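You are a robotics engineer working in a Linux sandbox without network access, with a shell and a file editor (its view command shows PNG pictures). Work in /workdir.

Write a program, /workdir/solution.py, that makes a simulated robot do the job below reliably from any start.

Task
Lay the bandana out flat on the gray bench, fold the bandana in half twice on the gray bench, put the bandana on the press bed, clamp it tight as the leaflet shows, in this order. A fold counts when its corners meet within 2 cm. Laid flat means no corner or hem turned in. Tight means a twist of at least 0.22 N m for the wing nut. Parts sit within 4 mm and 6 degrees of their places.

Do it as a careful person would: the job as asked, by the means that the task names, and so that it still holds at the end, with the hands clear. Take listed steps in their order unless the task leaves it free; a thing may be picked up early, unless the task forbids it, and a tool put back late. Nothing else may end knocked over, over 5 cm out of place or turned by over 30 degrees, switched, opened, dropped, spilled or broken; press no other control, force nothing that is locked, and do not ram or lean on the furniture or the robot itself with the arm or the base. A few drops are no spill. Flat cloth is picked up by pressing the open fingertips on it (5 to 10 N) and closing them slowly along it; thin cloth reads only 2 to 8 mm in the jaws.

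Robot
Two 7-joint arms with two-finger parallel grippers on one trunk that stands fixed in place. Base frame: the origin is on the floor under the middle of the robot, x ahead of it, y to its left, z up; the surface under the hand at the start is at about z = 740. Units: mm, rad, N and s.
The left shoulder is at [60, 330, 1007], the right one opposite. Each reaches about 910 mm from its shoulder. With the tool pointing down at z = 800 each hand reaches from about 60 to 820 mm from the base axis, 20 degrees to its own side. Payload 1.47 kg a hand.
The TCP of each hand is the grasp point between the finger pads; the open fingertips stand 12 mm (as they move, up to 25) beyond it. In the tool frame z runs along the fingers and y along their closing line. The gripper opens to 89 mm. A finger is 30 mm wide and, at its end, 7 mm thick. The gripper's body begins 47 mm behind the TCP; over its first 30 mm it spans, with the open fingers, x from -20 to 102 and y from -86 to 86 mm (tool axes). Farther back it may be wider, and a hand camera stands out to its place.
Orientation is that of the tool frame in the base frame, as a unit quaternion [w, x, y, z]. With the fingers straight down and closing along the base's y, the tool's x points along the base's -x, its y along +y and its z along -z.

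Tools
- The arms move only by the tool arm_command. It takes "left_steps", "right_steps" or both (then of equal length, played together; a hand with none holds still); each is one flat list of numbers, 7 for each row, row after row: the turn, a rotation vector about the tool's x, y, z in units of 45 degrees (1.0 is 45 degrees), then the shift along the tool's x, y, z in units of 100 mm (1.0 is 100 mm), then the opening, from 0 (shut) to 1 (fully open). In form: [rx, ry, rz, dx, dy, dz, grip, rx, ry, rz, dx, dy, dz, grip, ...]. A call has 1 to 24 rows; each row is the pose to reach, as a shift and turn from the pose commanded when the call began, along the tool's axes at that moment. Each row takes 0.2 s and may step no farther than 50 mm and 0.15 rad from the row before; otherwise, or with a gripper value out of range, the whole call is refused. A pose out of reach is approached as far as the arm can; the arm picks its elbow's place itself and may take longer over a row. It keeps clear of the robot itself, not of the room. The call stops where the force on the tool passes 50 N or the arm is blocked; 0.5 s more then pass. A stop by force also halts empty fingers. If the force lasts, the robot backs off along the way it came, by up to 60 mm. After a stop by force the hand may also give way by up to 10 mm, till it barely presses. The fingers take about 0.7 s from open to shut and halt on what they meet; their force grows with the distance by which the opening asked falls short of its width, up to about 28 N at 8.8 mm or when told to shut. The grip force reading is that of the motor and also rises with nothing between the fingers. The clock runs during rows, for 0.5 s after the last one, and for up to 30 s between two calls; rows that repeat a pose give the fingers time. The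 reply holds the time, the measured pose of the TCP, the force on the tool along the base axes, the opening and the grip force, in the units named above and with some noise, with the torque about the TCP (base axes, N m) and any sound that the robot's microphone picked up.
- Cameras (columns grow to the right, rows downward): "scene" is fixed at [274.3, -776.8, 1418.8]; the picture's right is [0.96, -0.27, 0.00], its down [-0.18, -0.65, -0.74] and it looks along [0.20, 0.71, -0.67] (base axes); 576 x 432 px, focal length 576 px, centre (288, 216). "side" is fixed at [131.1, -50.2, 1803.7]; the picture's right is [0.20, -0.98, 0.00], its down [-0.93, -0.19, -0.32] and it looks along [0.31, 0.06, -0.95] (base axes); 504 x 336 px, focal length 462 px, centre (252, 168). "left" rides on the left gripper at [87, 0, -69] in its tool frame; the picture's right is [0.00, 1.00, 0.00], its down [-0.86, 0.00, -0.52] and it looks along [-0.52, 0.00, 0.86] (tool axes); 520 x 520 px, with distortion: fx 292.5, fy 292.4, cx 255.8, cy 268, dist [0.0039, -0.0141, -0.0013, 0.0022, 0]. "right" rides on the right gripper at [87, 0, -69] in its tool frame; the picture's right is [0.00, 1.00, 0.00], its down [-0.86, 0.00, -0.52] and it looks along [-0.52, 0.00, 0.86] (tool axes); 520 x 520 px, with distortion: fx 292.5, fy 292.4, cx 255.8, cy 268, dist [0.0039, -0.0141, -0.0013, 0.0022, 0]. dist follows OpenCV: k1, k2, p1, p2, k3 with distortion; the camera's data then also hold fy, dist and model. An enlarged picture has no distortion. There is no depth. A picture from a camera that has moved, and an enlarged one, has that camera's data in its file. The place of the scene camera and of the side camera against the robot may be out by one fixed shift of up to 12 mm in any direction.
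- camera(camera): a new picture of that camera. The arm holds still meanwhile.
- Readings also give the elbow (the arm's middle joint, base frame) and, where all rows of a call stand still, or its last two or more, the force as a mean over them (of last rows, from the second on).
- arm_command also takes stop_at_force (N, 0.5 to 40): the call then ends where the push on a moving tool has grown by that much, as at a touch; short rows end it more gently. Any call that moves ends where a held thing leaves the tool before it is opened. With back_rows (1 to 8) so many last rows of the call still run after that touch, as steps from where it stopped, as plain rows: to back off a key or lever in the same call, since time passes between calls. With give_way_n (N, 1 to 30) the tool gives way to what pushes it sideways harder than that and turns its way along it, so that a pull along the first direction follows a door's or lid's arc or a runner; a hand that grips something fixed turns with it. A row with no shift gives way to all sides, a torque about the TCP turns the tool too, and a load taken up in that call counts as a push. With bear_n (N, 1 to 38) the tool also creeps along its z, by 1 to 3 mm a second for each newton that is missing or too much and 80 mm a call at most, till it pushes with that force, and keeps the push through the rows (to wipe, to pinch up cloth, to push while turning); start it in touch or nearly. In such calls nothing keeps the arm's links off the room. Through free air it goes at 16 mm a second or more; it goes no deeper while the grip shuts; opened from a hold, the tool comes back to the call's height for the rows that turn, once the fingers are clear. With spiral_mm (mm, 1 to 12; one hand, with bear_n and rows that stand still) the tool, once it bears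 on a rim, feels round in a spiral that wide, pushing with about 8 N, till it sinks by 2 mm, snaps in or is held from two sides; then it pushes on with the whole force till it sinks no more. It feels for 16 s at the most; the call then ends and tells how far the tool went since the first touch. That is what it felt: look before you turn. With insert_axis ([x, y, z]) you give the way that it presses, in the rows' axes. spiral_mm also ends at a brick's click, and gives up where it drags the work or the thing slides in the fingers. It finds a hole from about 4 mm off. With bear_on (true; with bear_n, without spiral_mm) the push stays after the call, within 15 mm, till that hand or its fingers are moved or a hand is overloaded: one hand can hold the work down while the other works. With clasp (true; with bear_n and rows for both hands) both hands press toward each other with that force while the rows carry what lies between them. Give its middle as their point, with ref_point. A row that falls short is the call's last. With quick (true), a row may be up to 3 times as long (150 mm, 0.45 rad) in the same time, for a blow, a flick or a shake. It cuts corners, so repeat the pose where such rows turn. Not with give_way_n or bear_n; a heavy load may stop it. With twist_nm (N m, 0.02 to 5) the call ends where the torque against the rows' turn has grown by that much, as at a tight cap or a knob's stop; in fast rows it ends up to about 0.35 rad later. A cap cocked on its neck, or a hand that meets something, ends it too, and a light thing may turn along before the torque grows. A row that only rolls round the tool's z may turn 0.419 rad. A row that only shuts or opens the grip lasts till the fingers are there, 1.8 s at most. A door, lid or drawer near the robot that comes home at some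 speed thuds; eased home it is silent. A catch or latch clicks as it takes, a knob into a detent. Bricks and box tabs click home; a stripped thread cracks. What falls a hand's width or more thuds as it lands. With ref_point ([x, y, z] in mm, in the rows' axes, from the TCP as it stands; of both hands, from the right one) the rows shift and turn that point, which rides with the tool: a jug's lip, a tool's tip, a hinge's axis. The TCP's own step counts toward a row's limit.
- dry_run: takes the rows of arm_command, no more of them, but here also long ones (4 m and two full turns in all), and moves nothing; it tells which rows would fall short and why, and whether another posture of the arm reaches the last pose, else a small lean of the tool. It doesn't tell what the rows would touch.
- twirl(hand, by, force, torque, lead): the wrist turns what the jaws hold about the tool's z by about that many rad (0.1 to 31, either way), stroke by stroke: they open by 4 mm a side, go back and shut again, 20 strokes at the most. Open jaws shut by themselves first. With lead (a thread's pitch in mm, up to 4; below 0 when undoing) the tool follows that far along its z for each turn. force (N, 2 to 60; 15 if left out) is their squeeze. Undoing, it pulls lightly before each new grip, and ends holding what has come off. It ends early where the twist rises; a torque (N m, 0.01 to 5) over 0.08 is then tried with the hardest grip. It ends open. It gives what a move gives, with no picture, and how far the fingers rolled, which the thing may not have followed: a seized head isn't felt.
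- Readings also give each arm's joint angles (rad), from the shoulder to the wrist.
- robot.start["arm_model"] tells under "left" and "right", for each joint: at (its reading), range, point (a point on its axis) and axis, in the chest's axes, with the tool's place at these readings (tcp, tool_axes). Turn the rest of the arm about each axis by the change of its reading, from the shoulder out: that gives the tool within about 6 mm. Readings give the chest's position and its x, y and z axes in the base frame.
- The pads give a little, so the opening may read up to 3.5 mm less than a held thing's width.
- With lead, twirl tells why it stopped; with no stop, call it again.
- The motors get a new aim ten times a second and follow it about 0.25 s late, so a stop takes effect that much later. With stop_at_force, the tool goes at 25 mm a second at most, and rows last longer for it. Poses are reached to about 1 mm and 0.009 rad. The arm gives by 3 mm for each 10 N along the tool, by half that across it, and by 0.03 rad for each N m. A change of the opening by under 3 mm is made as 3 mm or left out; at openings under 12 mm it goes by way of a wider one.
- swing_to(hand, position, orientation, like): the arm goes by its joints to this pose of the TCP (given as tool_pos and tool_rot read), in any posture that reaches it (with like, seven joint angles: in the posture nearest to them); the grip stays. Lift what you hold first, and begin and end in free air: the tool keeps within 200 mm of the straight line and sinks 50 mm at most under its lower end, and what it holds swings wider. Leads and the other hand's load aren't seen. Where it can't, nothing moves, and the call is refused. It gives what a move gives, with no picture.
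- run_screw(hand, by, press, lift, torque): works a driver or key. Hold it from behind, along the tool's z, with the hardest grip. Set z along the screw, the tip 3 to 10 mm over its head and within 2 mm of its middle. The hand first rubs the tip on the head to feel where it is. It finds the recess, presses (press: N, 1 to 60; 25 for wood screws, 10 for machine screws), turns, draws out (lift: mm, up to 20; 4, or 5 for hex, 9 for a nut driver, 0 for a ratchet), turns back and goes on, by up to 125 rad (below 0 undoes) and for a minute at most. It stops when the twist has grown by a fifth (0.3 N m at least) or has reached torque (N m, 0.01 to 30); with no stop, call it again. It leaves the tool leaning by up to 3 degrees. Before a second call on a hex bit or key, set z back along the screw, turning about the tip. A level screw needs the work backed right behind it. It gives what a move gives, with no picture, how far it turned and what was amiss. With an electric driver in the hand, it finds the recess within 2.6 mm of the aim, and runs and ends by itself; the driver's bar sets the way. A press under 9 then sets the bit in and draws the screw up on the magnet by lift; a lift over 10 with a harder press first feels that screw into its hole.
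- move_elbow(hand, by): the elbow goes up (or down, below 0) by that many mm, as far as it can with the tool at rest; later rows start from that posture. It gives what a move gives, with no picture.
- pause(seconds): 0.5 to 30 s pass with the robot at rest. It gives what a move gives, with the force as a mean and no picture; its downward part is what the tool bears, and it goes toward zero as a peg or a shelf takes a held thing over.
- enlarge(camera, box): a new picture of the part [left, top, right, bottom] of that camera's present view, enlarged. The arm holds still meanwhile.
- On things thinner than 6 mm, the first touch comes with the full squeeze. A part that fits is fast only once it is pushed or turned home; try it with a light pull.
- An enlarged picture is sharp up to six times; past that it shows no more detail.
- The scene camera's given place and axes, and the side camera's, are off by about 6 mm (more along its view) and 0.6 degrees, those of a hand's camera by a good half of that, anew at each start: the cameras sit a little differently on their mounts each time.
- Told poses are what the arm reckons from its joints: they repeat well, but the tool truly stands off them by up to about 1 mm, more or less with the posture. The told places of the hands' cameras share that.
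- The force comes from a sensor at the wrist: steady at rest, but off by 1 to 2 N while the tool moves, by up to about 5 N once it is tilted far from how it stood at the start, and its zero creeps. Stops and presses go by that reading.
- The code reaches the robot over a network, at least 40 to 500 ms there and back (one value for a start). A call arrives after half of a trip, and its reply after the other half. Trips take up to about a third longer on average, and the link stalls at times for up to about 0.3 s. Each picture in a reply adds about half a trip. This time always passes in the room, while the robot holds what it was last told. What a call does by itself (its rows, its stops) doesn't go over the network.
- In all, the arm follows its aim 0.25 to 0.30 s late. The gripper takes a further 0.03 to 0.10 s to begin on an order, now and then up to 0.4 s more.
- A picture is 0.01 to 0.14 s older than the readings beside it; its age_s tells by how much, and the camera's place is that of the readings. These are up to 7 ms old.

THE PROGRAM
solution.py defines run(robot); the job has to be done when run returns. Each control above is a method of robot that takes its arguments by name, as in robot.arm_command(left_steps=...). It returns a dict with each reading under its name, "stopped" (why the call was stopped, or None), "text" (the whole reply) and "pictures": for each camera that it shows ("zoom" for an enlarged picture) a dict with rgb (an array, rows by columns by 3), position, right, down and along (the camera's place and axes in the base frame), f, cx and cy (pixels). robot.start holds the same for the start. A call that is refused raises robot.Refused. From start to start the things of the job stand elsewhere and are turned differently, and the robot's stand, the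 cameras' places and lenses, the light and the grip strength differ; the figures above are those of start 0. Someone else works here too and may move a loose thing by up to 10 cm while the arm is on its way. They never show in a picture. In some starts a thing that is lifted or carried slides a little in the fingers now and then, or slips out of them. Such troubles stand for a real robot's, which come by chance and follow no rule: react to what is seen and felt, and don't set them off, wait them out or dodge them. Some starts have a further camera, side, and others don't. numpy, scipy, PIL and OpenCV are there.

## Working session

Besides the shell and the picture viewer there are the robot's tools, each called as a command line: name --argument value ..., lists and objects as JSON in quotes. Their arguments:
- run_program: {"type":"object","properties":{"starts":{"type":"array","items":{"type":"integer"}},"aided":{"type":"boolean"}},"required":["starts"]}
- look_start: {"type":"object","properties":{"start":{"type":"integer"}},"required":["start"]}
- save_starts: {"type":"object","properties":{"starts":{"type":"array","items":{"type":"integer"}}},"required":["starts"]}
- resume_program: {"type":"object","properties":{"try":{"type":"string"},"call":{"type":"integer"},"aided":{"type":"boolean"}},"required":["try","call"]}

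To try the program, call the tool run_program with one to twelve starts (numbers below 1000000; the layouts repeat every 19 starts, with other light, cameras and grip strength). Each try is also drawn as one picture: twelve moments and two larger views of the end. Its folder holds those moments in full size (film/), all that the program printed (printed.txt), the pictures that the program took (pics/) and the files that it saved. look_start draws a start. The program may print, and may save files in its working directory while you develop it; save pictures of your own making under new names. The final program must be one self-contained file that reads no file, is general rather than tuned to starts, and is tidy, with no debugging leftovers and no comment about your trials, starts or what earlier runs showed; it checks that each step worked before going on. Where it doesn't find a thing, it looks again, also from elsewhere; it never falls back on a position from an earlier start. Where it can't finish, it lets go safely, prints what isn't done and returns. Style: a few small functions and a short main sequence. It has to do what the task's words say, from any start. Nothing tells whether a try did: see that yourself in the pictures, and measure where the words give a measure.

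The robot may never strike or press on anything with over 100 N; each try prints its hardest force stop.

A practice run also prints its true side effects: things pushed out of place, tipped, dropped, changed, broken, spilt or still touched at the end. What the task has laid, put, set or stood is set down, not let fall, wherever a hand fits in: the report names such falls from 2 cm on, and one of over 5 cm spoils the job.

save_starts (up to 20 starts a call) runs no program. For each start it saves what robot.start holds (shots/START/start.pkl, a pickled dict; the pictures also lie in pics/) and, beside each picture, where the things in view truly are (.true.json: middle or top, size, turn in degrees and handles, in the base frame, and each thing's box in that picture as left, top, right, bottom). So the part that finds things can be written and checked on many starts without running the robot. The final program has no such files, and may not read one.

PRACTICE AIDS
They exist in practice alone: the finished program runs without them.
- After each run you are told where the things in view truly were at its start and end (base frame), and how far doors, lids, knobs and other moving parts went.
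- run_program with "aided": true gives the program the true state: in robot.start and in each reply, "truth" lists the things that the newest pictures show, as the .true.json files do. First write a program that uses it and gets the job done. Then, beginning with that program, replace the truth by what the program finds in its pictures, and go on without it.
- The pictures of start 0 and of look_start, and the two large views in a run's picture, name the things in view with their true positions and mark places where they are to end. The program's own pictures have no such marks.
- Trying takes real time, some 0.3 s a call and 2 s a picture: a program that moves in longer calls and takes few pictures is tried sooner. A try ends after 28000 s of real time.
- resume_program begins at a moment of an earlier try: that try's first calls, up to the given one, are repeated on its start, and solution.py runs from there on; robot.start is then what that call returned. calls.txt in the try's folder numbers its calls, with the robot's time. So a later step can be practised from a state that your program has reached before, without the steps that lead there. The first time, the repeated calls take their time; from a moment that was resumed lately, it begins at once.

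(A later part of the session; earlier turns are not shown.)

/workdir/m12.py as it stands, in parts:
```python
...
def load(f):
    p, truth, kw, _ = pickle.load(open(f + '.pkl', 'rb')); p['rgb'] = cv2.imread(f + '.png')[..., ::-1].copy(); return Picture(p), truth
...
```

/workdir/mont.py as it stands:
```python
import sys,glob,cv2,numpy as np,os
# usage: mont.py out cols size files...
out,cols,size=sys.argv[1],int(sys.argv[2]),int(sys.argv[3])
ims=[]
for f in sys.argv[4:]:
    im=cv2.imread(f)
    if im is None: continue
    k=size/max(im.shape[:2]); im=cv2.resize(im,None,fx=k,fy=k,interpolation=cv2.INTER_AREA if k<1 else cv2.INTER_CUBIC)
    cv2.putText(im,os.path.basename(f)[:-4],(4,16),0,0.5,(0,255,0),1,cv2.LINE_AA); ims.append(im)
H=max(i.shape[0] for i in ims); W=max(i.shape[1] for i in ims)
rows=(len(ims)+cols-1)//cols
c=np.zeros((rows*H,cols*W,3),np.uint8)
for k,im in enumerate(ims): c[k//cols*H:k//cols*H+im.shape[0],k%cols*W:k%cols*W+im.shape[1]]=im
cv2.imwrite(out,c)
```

```bash
cd /workdir; sed -n 370,388p runs/034_start13/log.txt | cut -c1-260; sed -n 464,500p runs/034_start13/log.txt | cut -c1-260; echo; sed -n '/^7[5-9] arm/,/^83 /p' runs/034_start16/log.txt | cut -c1-420; grep -B8 -A3 "^328 arm" runs/034_start16/log.txt | cut -c1-300
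```

```text
265 swing 587.3 1012s  r[494.1, -545.1, 924.3] F[-1.0, 0.7, 0.7] T0.0 w40.0 q[ 0.1 -0.  -2. ] e1294 
266 pic l
TILE nut [-130.  650.] 0.47 [364. 460.] 180
267 pic l
CHECK 0.42
268 arm_c 595.3 1030s  l[276.0, 460.1, 843.6] F[-0.3, 0.2, -0.4] T-0.02 w39.6 q[-0.6 -0.3 -0.4] e1275 
269 pic l
CLOSER left nut 0.47 [362.7 460.7] off 1.5 168 1 0.955
270 arm_c 600.1 1041s  l[363.1, 460.3, 797.1] F[-0.5, 0.0, -0.5] T-0.01 w55.5 q[-0.1 -0.3 -0.4] e1304 
271 arm_c 603.4 1047s {'stop_at_force': 3.0} l[363.9, 460.8, 769.9] F[-0.8, 0.6, 1.5] T-0.04 w55.5 q[-0.  -0.3 -0.4] e1300 stopped in row 13 (left hand): the force on the tool changed by as much as was asked; the commanded pose now lies on the row's line, as f
272 arm_c 606.2 1052s  l[364.3, 461.1, 780.5] F[-2.2, -2.2, 14.1] T0.02 w14.8 q[-0.1 -0.3 -0.4] e1302 
PICK left nut floor 748.3 [364.4 461.  755.5 179.9  -0.2   0.1   0. ] 14.8 [-2.2 -2.2 14.1]
273 arm_c 607.4 1056s  l[362.3, 460.3, 790.4] F[-0.3, 0.0, -0.4] T-0.01 w14.4 q[-0.1 -0.3 -0.4] e1303 
274 arm_c 610.2 1063s  l[424.7, 179.6, 788.2] F[-0.6, 0.1, -0.5] T-0.02 w0.0 q[0.1 0.2 1.5] e1293 stopped in row 11 (left hand): the held thing left the tool; the commanded pose is now the measured one
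RECOVER a hand was stopped on its way left [424.6 179.7 763.2 243.2  -0.2  -0.3   0. ] 0.0
275 arm_c 612.4 1067s  l[424.5, 179.7, 828.2] F[-0.4, 0.2, -0.3] T-0.01 w12.0 q[-0.   0.2  1.5] e1301 
276 arm_c 616.6 1073s  l[354.7, 179.3, 983.5] F[-0.3, 0.1, 0.0] T-0.03 w40.0 q[-0.7  0.1  0.6] e1271 
277 pic l
TILE nut [-109.4  464.8] 0.74 [407.1 227.3] 216
336 arm_c 813.5 1514s  l[741.4, 394.0, 846.1] F[-0.4, 0.3, 0.7] T-0.02 w40.0 q[ 0.9 -0.  -0.1] e1149 
337 pic l
CLOSER left nut 0.57 [827.4 395.7] off 1.4 54 0 0.955
338 arm_c 818.6 1522s  l[820.3, 394.8, 793.6] F[-0.3, -0.2, -0.1] T-0.02 w56.0 q[ 1.1 -0.  -0.1] e1086 
339 arm_c 822.1 1526s {'stop_at_force': 3.0} l[820.6, 395.4, 765.7] F[-0.2, 0.2, 0.1] T-0.05 w56.0 q[ 1.2 -0.  -0.1] e1072 stopped in row 14 (left hand): the force on the tool changed by as much as was asked; the commanded pose now lies on the row's line, as f
REFUSED arm_command row 1 steps farther than a row can; nothing moved
Traceback (most recent call last):
  File "solution.py", line 1353, in run
    try: job(Spy(robot))
         ~~~^^^^^^^^^^^^
  File "solution.py", line 1385, in job
    clear_cloth(arms, shop.press); build_press(shop)
                                   ~~~~~~~~~~~^^^^^^
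  File "solution.py", line 1300, in build_press
    shop.fit('nut', hint, end, seat)
    ~~~~~~~~^^^^^^^^^^^^^^^^^^^^^^^^
  File "solution.py", line 1126, in fit
    self.bring(kind, hint, place, tried)
    ~~~~~~~~~~^^^^^^^^^^^^^^^^^^^^^^^^^^
  File "solution.py", line 1069, in bring
    self.pick(h, kind, grip, post=POSTS.get(kind, 0) * (len(tried) == 1))
    ~~~~~~~~~^^^^^^^^^^^^^^^^^^^^^^^^^^^^^^^^^^^^^^^^^^^^^^^^^^^^^^^^^^^^
  File "solution.py", line 1024, in pick
    arms.play([{h: but(p, grip=w)} for w in (grip[6], grip[6], grip[6] - 5, grip[6] - 10, 0, 0)])
    ~~~~~~~~~^^^^^^^^^^^^^^^^^^^^^^^^^^^^^^^^^^^^^^^^^^^^^^^^^^^^^^^^^^^^^^^^^^^^^^^^^^^^^^^^^^^^
  File "solution.py", line 187, in play
    reply = self.robot.arm_command(**steps, **options)
  File "solution.py", line 1313, in call
    try: r = getattr(s.r, name)(**kw)
             ~~~~~~~~~~~~~~~~~~^^^^^^
Refused: row 1 steps farther than a row can; nothing moved


75 arm_c 179.0 372s {'stop_at_force': 3.0} r[305.4, -54.7, 764.6] F[0.1, -0.3, 1.1] T-0.01 w32.4 q[ 0.2  0.9 -0.5] e1289 stopped in row 6 (right hand): the force on the tool changed by as much as was asked; the commanded pose now lies on the row's line, as far along as the tool got
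76 arm_c 181.8 376s  r[304.4, -53.9, 765.4] F[0.0, -0.1, -0.1] T0.01 w21.6 q[ 0.2  0.9 -0.5] e1290 
PICK right collar floor 739.9 [304.6 -54.2 740.4 -90.   -0.1   0.    0. ] 21.6 [ 0.  -0.1 -0.1]
77 arm_c 183.1 377s  r[304.4, -54.1, 800.9] F[-0.2, -0.1, 0.0] T0.0 w21.6 q[-0.   1.1 -0.8] e1300 
78 arm_c 185.4 381s  r[293.0, -234.2, 853.3] F[0.1, 0.0, -0.1] T0.0 w21.6 q[-0.7  0.5 -1.5] e1263 
79 arm_c 187.3 382s {'stop_at_force': 6} r[292.9, -234.4, 844.9] F[0.1, -0.2, -0.1] T0.0 w21.6 q[-0.7  0.5 -1.5] e1266 
PECK collar 0 False [-0.  0.] -5.6 [ 0.1 -0.2 -0.1] [0.02, 0.01, 0.0] 21.6
80 arm_c 191.5 388s {'stop_at_force': 10} r[292.8, -234.5, 782.1] F[0.1, 0.1, 0.3] T0.01 w21.6 q[-0.4  0.6 -1.5] e1295 stops so far: 1, the hardest at 50 N | stopped in row 17 (right hand): the force on the tool passed its limit at 50 N (the readings are from after the stop); the commanded pose is now the measured one
SEAT collar 756.0 756.6 [0.1 0.1 0.3] [ 0.  -0.1  0. ] 21.6
81 arm_c 193.7 390s  r[293.4, -234.0, 822.5] F[0.0, 0.0, -0.1] T0.0 w33.7 q[-0.6  0.5 -1.5] e1276 stops so far: 1, the hardest at 50 N
82 arm_c 195.6 392s  r[293.1, -321.6, 853.0] F[0.0, -0.1, -0.1] T0.01 w39.6 q[-0.7  0.3 -1.7] e1257 stops so far: 1, the hardest at 50 N
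83 pic r
322 pic l
CLOSER left nut 0.74 [415.6  41. ] off 1.8 66 0 0.955
323 arm_c 743.4 1341s  l[415.4, 40.8, 791.8] F[-0.2, 0.3, 0.8] T0.0 w56.0 q[0.3 0.1 1.8] e1276 stops so far: 1, the hardest at 50 N
324 arm_c 747.0 1347s {'stop_at_force': 3.0} l[416.1, 40.4, 761.5] F[-0.6, 0.2, 1.1] T0.0 w56.0 q[0.3 0.1 1.8] e1267 stops so far: 1, the hardest at 50 N | stopped in row 15 (left hand): the force on the tool changed by as much as was asked; the commanded pose now lies on the row's line, as far alon
325 arm_c 749.5 1352s  l[415.5, 41.7, 765.5] F[-0.3, 0.5, 0.8] T0.0 w38.0 q[0.3 0.1 1.8] e1268 stops so far: 1, the hardest at 50 N
PICK left nut floor 739.9 [415.5  41.2 740.5 240.    0.   -0.    0. ] 38.0 [-0.3  0.5  0.8]
326 arm_c 750.6 1355s  l[415.5, 41.7, 781.5] F[0.1, 0.3, 0.5] T0.0 w38.0 q[0.3 0.1 1.8] e1274 stops so far: 1, the hardest at 50 N
327 arm_c 755.7 1366s  l[403.0, 26.1, 777.7] F[-0.2, 0.4, 0.4] T0.0 w38.0 q[ 0.3  0.5 -0.4] e1269 stops so far: 1, the hardest at 50 N
328 arm_c 758.0 1371s {'stop_at_force': 3.0} l[403.5, 24.4, 764.8] F[0.0, 0.2, 0.1] T0.0 w15.7 q[ 0.4  0.5 -0.4] e1263 stops so far: 2, the hardest at 50 N | stopped in row 8 (left hand): the force on the tool passed its limit at 50 N (the readings are from after the stop); the commanded pose is now
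329 arm_c 760.1 1374s  l[403.6, 25.4, 804.6] F[-0.1, 1.0, 0.4] T-0.01 w27.5 q[ 0.3  0.5 -0.4] e1278 stops so far: 2, the hardest at 50 N
330 arm_c 763.4 1379s  l[316.4, 26.6, 839.1] F[0.1, 0.5, 0.1] T-0.01 w39.6 q[-0.   0.6  0.8] e1301 stops so far: 2, the hardest at 50 N
331 pic l
```

```bash
cd /workdir; grep -nE "RECOVER|TROUBLE|NOT SIT|STOPPED|NUT|FELT|Trace|Missing|Error|PICK|STUDS|PECK|SEAT|CLOSER right" runs/034_start6/log.txt | cut -c1-150 | head -70; tail -3 runs/034_start6/log.txt | cut -c1-200
```

```text
9:CLOSER right stud 0.83 [ 291.3 -237.3] off 5.3 0 0 0.96
14:CLOSER right stud 0.75 [ 294.3 -234.3] off 6.1 0 0 0.96
20:CLOSER right stud 0.89 [ 572.4 -235.4] off 3.9 0 0 0.96
24:CLOSER right stud 0.83 [ 572.9 -235.2] off 3.7 0 0 0.96
72:PICK left plate floor 768.4 [417.7 399.  769.6 177.4  -0.   -0.    0. ] 14.0 [0.2 0.5 0. ]
91:PICK left collar floor 748.3 [335.8 472.7 754.2 180.   -0.   -0.1   0. ] 22.0 [ 0.   0.1 -0.2]
94:RECOVER a hand was stopped on its way left [311.8  72.  791.2 179.7   0.1   0.    0. ] 0.0
107:PICK left collar floor 740.5 [317.2 142.  740.6 134.9  -0.1   0.1   0. ] 22.0 [-0.1  0.4 -0.1]
115:CLOSER right collar 0.91 [305.8 -60.4] off 1.3 0 0 1.04
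119:PICK right collar floor 740.0 [305.3 -60.1 740.3 -90.    0.    0.    0. ] 21.3 [-0.1  0.2  0. ]
123:PECK collar 0 False [-0.2 -0. ] -6.1 [-0.2  0.1  0.1] [0.08, -0.04, -0.01] 21.3
125:SEAT collar 756.0 757.0 [-0.2 -0.1  0.6] [-0.  -0.1  0. ] 21.3
129:CLOSER right collar 0.82 [ 292.3 -235.3] off 0.7 0 0 1.04
132:CLOSER right stud 0.84 [ 292.6 -235.5] off 0.4 0 0 0.96
135:CLOSER right stud 0.86 [ 572.7 -235.3] off 0.0 0 0 0.96
136:STUDS [array([ 292.6, -235.5]), array([ 572.7, -235.3])]
148:PICK left collar floor 748.4 [505.9 464.7 754.4 180.   -0.1   0.    0. ] 22.0 [ 0.   0.3 -0.2]
157:CLOSER right collar 0.91 [305.1 -60.5] off 1.6 0 0 1.04
161:PICK right collar floor 739.9 [305.  -60.6 740.2 -90.    0.   -0.    0. ] 22.0 [-0.1  0.3  0.2]
165:PECK collar 0 False [-0.3 -0.5] -6.4 [0.2 0.2 0.2] [0.06, 0.02, 0.01] 22.0
167:SEAT collar 756.0 756.9 [0.  0.2 0.2] [-0. -0.  0.] 22.0
171:CLOSER right collar 0.72 [ 572.8 -235.7] off 0.4 0 0 1.0
174:CLOSER right stud 0.86 [ 292.6 -235.5] off 0.0 0 0 0.96
178:CLOSER right stud 0.92 [ 572.5 -235.3] off 0.2 0 0 0.96
179:STUDS [array([ 292.6, -235.5]), array([ 572.5, -235.3])]
182:CLOSER right hole 0.96 [265.1  19.3] off 1.7 0 0 1.0
185:CLOSER right hole 0.94 [544.9  20.1] off 1.1 0 0 1.04
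189:PICK right plate floor 751.7 [ 404.8   19.7  753.2 -179.9   -0.    -0.     0. ] 14.0 [0.2 0.4 0. ]
193:PECK plate 0 False [ 0.1 -0.3] -6.1 [ 0.7  0.2 -0.6] [0.02, -0.03, 0.01] 14.0
195:SEAT plate 763.0 807.5 [ 3.7  0.7 -3.1] [ 0.  -0.1  0. ] 14.0
196:RECOVER the plate does not go down right [ 435.6 -235.3  823.  -180.1   -0.5   -0.1    0. ] 14.0
206:CLOSER right hole 0.87 [ 270.8 -149. ] off 4.4 0 0 1.04
209:CLOSER right hole 0.63 [ 553.  -154.7] off 8.9 0 0 1.04
212:CLOSER right hole 0.61 [ 549.7 -159.7] off 6.0 0 0 1.04
216:PICK right plate floor 772.3 [ 410.2 -154.4  773.2 -182.3    0.    -0.1    0. ] 14.0 [-0.2  0.4  0.3]
223:CLOSER right hole 0.96 [265.6  18.6] off 2.3 0 0 1.0
226:CLOSER right hole 0.94 [545.1  23.1] off 2.2 0 0 1.04
230:PICK right plate floor 751.4 [ 405.3   21.1  752.8 -179.1    0.     0.1    0. ] 14.0 [-0.4  0.2  0.4]
234:PECK plate 0 False [0.3 0. ] -6.5 [ 0.1  0.2 -1.4] [0.02, 0.03, 0.01] 14.0
236:SEAT plate 763.0 759.0 [-0.4  0.6 -1.4] [-0.1 -0.1  0. ] 14.0
240:FELT plate 791.0 784.5006499889502
241:NOT SITTING
250:CLOSER right hole 0.95 [ 293.6 -236.2] off 1.9 0 0 1.04
253:CLOSER right hole 0.95 [ 573.4 -235.4] off 2.6 0 0 1.04
257:PICK right plate floor 769.0 [ 433.5 -235.8  770.1 -179.8    0.1   -0.     0. ] 14.0 [0.1 0.2 0.1]
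264:CLOSER right hole 0.96 [266.9  21.1] off 1.3 0 0 1.0
267:CLOSER right hole 0.94 [546.9  20.3] off 1.5 0 0 1.04
271:PICK right plate floor 751.8 [ 406.8   20.7  753.4 -180.1    0.    -0.1    0. ] 14.0 [-0.5  0.3  0.1]
275:PECK plate 0 False [-0.3 -0.1] -6.1 [-0.1  0.5 -1.4] [-0.07, 0.01, 0.01] 14.0
277:SEAT plate 763.0 759.3 [-0.1  0.3 -1.4] [-0.1 -0.   0. ] 14.0
281:FELT plate 791.0 784.8000999994
282:NOT SITTING
291:CLOSER right hole 0.95 [ 292.4 -236.4] off 2.8 0 0 1.04
294:CLOSER right hole 0.95 [ 572.2 -236.1] off 2.8 0 0 1.04
298:PICK right plate floor 768.9 [ 432.3 -236.2  770.3 -180.1   -0.     0.     0. ] 14.0 [-0.6  0.3  0.5]
305:CLOSER right hole 0.96 [266.9  20.5] off 1.4 0 0 1.0
308:CLOSER right hole 0.94 [546.9  21.5] off 1.4 0 0 1.04
312:PICK right plate floor 751.7 [ 406.6   20.8  753.4 -179.8    0.1   -0.     0. ] 14.0 [0.3 0.7 0.5]
316:PECK plate 0 False [ 0.3 -0.1] -6.1 [ 0.   0.3 -1.2] [-0.02, -0.01, 0.0] 14.0
318:SEAT plate 763.0 759.0 [ 0.   0.6 -1.1] [-0.1 -0.   0. ] 14.0
322:FELT plate 791.0 783.6002499985
323:NOT SITTING
332:CLOSER right hole 0.96 [ 293.9 -236.9] off 1.7 0 0 1.04
335:CLOSER right hole 0.95 [ 573.6 -236.6] off 1.7 0 0 1.04
339:PICK right plate floor 768.9 [ 433.7 -236.8  770.2 -180.     0.    -0.1    0. ] 14.0 [-0.1  0.2  0.2]
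346:CLOSER right hole 0.96 [265.9  19.6] off 1.4 0 0 1.0
349:CLOSER right hole 0.94 [545.8  20.3] off 0.7 0 0 1.04
353:PICK right plate floor 751.8 [ 405.7   20.   753.4 -179.9   -0.     0.1    0. ] 14.0 [-0.3  0.4 -0.2]
357:PECK plate 0 False [-0.1 -0.2] -6.0 [-0.2  0.4 -1.1] [-0.03, -0.03, 0.02] 14.0
359:SEAT plate 763.0 759.1 [-0.1  0.2 -1.2] [-0. -0.  0.] 14.0
    raise Missing('the %s could not be mounted' % kind)
<run_path>.Missing: the plate could not be mounted
```

```bash
cd /workdir; sed -n 188,204p runs/034_start6/log.txt | cut -c1-400; cat runs/034_start6/printed.txt | head; ls runs/034_start6/film | head -20; python3 mont.py v/a.png 3 600 runs/034_start6/p{140,141,142,143,144,145,146,147,148}.png
```

```text
138 arm_c 281.9 485s  r[404.2, 19.6, 778.2] F[0.2, 0.4, 0.0] T0.01 w14.0 q[0.4 0.2 0.9] e1260 
PICK right plate floor 751.7 [ 404.8   19.7  753.2 -179.9   -0.    -0.     0. ] 14.0 [0.2 0.4 0. ]
139 arm_c 283.0 487s  r[404.3, 19.4, 814.2] F[-0.1, 0.1, -1.4] T0.0 w14.0 q[0.3 0.2 0.9] e1271 
140 arm_c 285.8 492s  r[432.7, -236.1, 868.1] F[-0.1, -0.4, -0.4] T-0.01 w14.0 q[-0.1 -0.   0.2] e1304 
141 arm_c 287.6 496s {'stop_at_force': 6} r[433.0, -235.9, 859.4] F[0.7, 0.2, -0.6] T0.0 w14.0 q[-0.1 -0.   0.2] e1304 
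PECK plate 0 False [ 0.1 -0.3] -6.1 [ 0.7  0.2 -0.6] [0.02, -0.03, 0.01] 14.0
142 arm_c 289.4 499s {'stop_at_force': 10} r[435.4, -235.3, 848.0] F[3.7, 0.7, -3.1] T0.02 w14.0 q[-0.1  0.   0.2] e1302 stopped in row 6 (right hand): the force on the tool changed by as much as was asked; the commanded pose now lies on the row's line, as far along as the tool got
SEAT plate 763.0 807.5 [ 3.7  0.7 -3.1] [ 0.  -0.1  0. ] 14.0
RECOVER the plate does not go down right [ 435.6 -235.3  823.  -180.1   -0.5   -0.1    0. ] 14.0
143 arm_c 291.4 503s  r[412.9, -104.3, 875.9] F[0.1, 0.3, 0.0] T0.0 w0.0 q[-0.   0.2  0.6] e1301 heard: thud | stopped in row 6 (right hand): the held thing left the tool; the commanded pose is now the measured one
144 arm_c 293.6 506s  r[412.5, -104.7, 915.4] F[0.0, 0.4, -0.4] T-0.01 w11.9 q[-0.1  0.2  0.5] e1304 
145 arm_c 298.3 513s  r[412.5, -34.7, 1083.0] F[-0.5, 0.9, 0.1] T0.02 w39.9 q[0.1 0.4 2.4] e1295 
146 pic r
TILE plate [-23.  134.7] 0.83 [ 407.6 -156.9] -2
CHECK 0.83
147 arm_c 304.3 522s  r[293.3, -204.4, 1083.6] F[-0.1, 0.4, -0.3] T0.01 w39.9 q[-0.8 -0.2 -0.4] e1252 
148 arm_c 307.3 526s  r[267.7, -239.1, 845.7] F[0.2, 0.2, -0.3] T0.01 w39.9 q[-0.8 -0.5 -0.8] e1243 
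exception, see log
00_0s.png
01_42s.png
02_102s.png
03_148s.png
04_206s.png
05_286s.png
06_443s.png
07_615s.png
08_764s.png
09_897s.png
10_1106s.png
11_1279s.png[ WARN:0@0.011] global loadsave.cpp:275 findDecoder imread_('runs/034_start6/p140.png'): can't open/read file: check file path/integrity
[ WARN:0@0.011] global loadsave.cpp:275 findDecoder imread_('runs/034_start6/p141.png'): can't open/read file: check file path/integrity
[ WARN:0@0.011] global loadsave.cpp:275 findDecoder imread_('runs/034_start6/p142.png'): can't open/read file: check file path/integrity
[ WARN:0@0.011] global loadsave.cpp:275 findDecoder imread_('runs/034_start6/p143.png'): can't open/read file: check file path/integrity
[ WARN:0@0.011] global loadsave.cpp:275 findDecoder imread_('runs/034_start6/p144.png'): can't open/read file: check file path/integrity
[ WARN:0@0.011] global loadsave.cpp:275 findDecoder imread_('runs/034_start6/p145.png'): can't open/read file: check file path/integrity
[ WARN:0@0.023] global loadsave.cpp:275 findDecoder imread_('runs/034_start6/p147.png'): can't open/read file: check file path/integrity
[ WARN:0@0.023] global loadsave.cpp:275 findDecoder imread_('runs/034_start6/p148.png'): can't open/read file: check file path/integrity
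```

View /workdir/v/a.png

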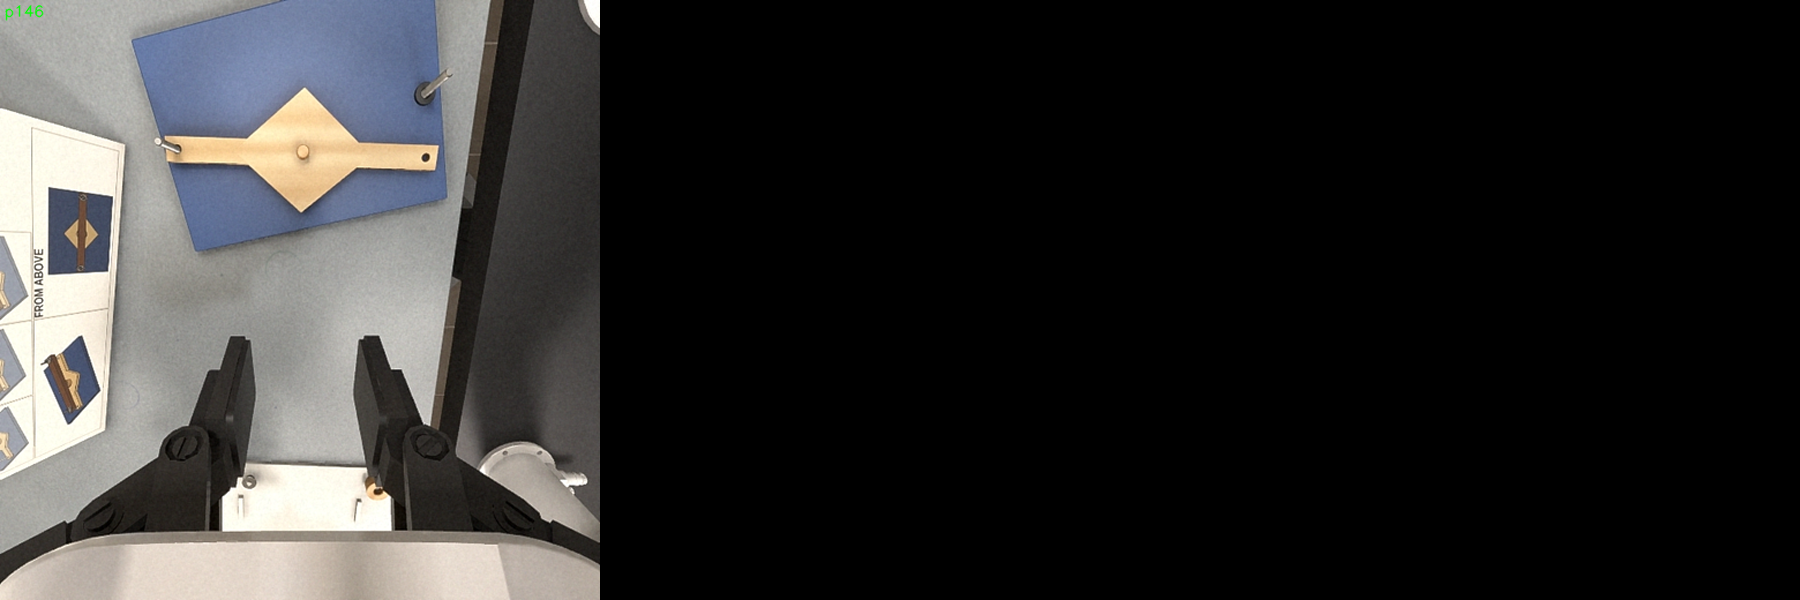

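```bash
cd /workdir; python3 - <<'E'
import pickle,glob,re
last=None
for f in sorted(glob.glob('runs/034_start13/p*.pkl')):
    p,truth,kw,_=pickle.load(open(f,'rb'))
    for t in truth:
        if t['name']=='press parts board':
            c=(t['centre'],t['yaw'])
            if c!=last: print(f,c); last=c
E
python3 mont.py v/a.png 3 500 runs/034_start13/p{266,267,269}.png; grep -E "^(2[0-9]|3[0-9]) " runs/034_start13/log.txt | cut -c1-200 | head -30
```

```text
runs/034_start13/p004.pkl ([538.0, 346.0, 750.0], -94.0)
runs/034_start13/p277.pkl ([545.0, 317.0, 750.0], -88.0)
20 arm_c 49.7 69s  l[371.3, 386.6, 849.2] F[0.0, -0.1, 0.2] T0.01 w40.0 q[-0.3 -0.1 -0.1] e1301 
21 pic l
22 arm_c 54.0 74s  l[457.4, 474.8, 848.3] F[0.0, 0.0, 0.3] T0.0 w40.0 q[ 0.  -0.4 -1.9] e1298 
23 pic l
24 arm_c 60.0 82s  l[456.9, 321.2, 849.0] F[-0.1, 0.3, 0.2] T0.0 w40.0 q[-0.1 -0.1  1.2] e1302 
25 arm_c 61.5 85s  l[457.1, 301.6, 848.9] F[-0.1, 0.1, 0.1] T-0.01 w40.0 q[-0.1 -0.1  1.6] e1302 
26 pic l
27 arm_c 63.4 88s  l[456.8, 301.8, 925.1] F[0.2, 0.3, 0.3] T0.0 w40.0 q[-0.2 -0.1  1.7] e1304 
28 arm_c 69.0 96s  l[443.7, 63.5, 1138.4] F[0.1, 0.2, 0.1] T-0.02 w88.8 q[-0.1  0.2  0.9] e1303 r[473.1, -322.3, 976.6] F[-0.6, 0.2, -0.4] T0.0 w88.8 q[-0.2  0.2  1.1] e1303 
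29 arm_c 70.6 99s  l[441.4, 24.7, 1173.0] F[-0.3, -0.1, 0.4] T-0.01 w88.8 q[-0.1  0.2  0.7] e1302 r[469.6, -284.7, 984.9] F[-0.2, -0.1, -0.4] T0.0 w88.8 q[-0.2  0.3  1.6] e1304 
30 pic l
31 pic l
32 arm_c 75.4 107s  l[470.2, 335.1, 984.7] F[-0.1, -0.3, 0.6] T0.01 w88.8 q[-0.2 -0.2  1.6] e1304 
33 arm_c 79.4 113s  r[559.0, 66.5, 856.1] F[-0.2, 0.2, 0.6] T-0.01 w88.8 q[0.8 0.5 0.9] e1189 
34 arm_c 85.0 127s {'stop_at_force': 8} r[558.5, 66.7, 760.9] F[-0.3, 0.4, 0.8] T0.0 w88.8 q[0.9 0.5 0.9] e1155 
35 arm_c 87.9 149s  r[561.6, 67.2, 769.0] F[-0.8, -2.2, 12.6] T-0.01 w6.0 q[0.9 0.5 0.9] e1157 
36 arm_c 94.3 205s  r[525.6, -421.5, 1169.6] F[-0.2, 0.2, 0.0] T0.0 w5.2 q[ 0.1  0.3 -0.2] e1296 
37 arm_c 99.7 251s  r[512.8, -575.0, 805.3] F[-0.1, 0.2, 0.3] T-0.01 w88.4 q[ 0.4  0.2 -0.4] e1260 
38 arm_c 100.9 255s  r[512.8, -574.9, 805.3] F[-0.1, 0.1, 0.5] T-0.01 w88.4 q[ 0.4  0.2 -0.4] e1260 
39 arm_c 102.7 262s  r[513.0, -575.1, 973.8] F[0.0, 0.0, -0.4] T0.0 w88.4 q[ 0.2  0.2 -0.5] e1288 
```

View /workdir/v/a.png

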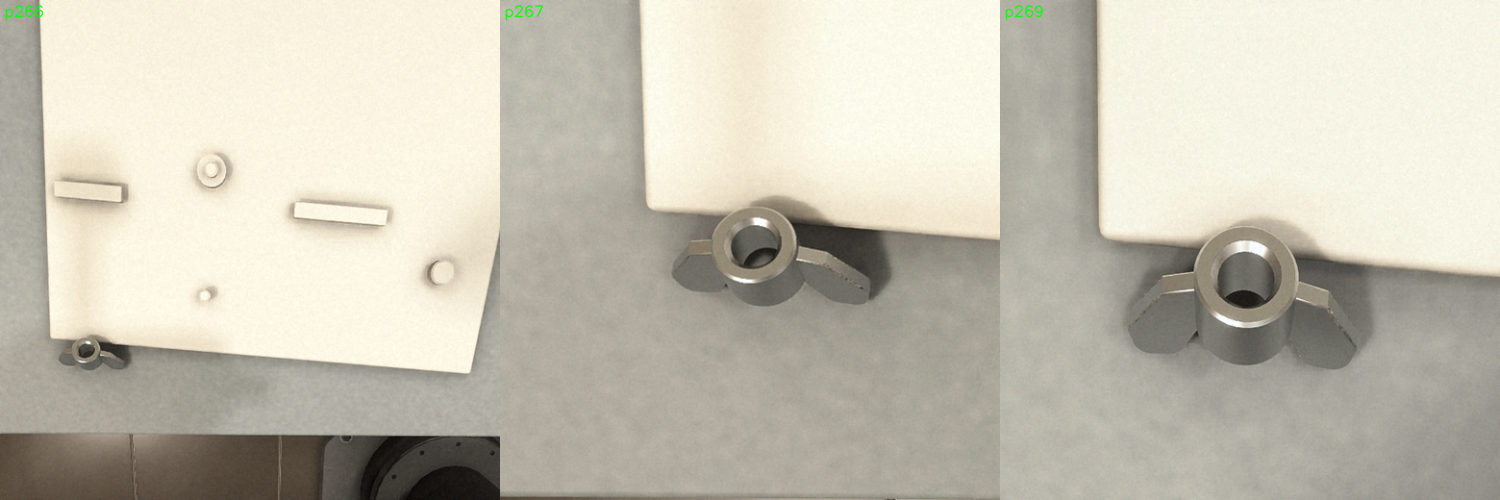

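```bash
cd /workdir; grep -ho "heard: [a-z ,]*" runs/03[0-4]*/log.txt | sort | uniq -c; for s in 16 14 8; do grep -B1 -E "CLOSER right nut" runs/034_start$s/log.txt | grep -v "^--" | paste - - | cut -c1-100 | tail -7; echo; done; r=runs/034_start16; python3 mont.py v/a.png 6 320 $(ls -v $r/p*.png | tail -7) $(ls -v runs/034_start14/p*.png | tail -5)
```

```text
      2 heard: thud 
386 pic r	CLOSER right nut 0.69 [409.8  42. ] off 0.7 144 1 0.955
407 pic r	CLOSER right nut 0.62 [ 572.4 -235.2] off 1.1 12 1 0.955
414 pic r	CLOSER right nut 0.64 [ 292.5 -235. ] off 0.9 0 1 0.955
419 pic r	CLOSER right nut 0.50 [ 572.4 -233.6] off 0.7 270 2 0.955
421 pic r	CLOSER right nut 0.49 [ 572.4 -233.6] off 0.7 270 2 0.955
423 pic r	CLOSER right nut 0.51 [ 572.7 -233.9] off 0.3 90 1 0.955
428 pic r	CLOSER right nut 0.57 [ 291.8 -234. ] off 1.4 84 1 0.955

334 pic r	CLOSER right nut 0.72 [451.2 -67.7] off 1.1 0 1 0.955
382 pic r	CLOSER right nut 0.60 [456.6 -50.4] off 18.1 0 1 0.955
384 pic r	CLOSER right nut 0.62 [456.9 -50. ] off 0.5 174 1 0.955
405 pic r	CLOSER right nut 0.57 [ 623.7 -334.3] off 0.5 12 1 0.955
412 pic r	CLOSER right nut 0.62 [ 343.4 -335.2] off 0.7 6 1 0.955
417 pic r	CLOSER right nut 0.61 [ 624.  -333.6] off 0.7 84 1 0.955
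422 pic r	CLOSER right nut 0.63 [ 342.4 -334.2] off 1.4 90 1 0.955

285 pic r	CLOSER right nut 0.65 [466.3 151.2] off 0.7 0 1 0.955
331 pic r	CLOSER right nut 0.61 [474.7 144.5] off 17.6 66 1 1.005
333 pic r	CLOSER right nut 0.61 [475.  144.5] off 0.3 72 1 1.005
355 pic r	CLOSER right nut 0.59 [ 673.1 -136.7] off 1.7 18 1 0.955
364 pic r	CLOSER right nut 0.59 [ 393.5 -135.9] off 0.7 6 1 0.955
369 pic r	CLOSER right nut 0.64 [ 673.4 -136. ] off 1.0 102 1 0.955
374 pic r	CLOSER right nut 0.65 [ 392.5 -135.3] off 0.7 96 1 0.955
```

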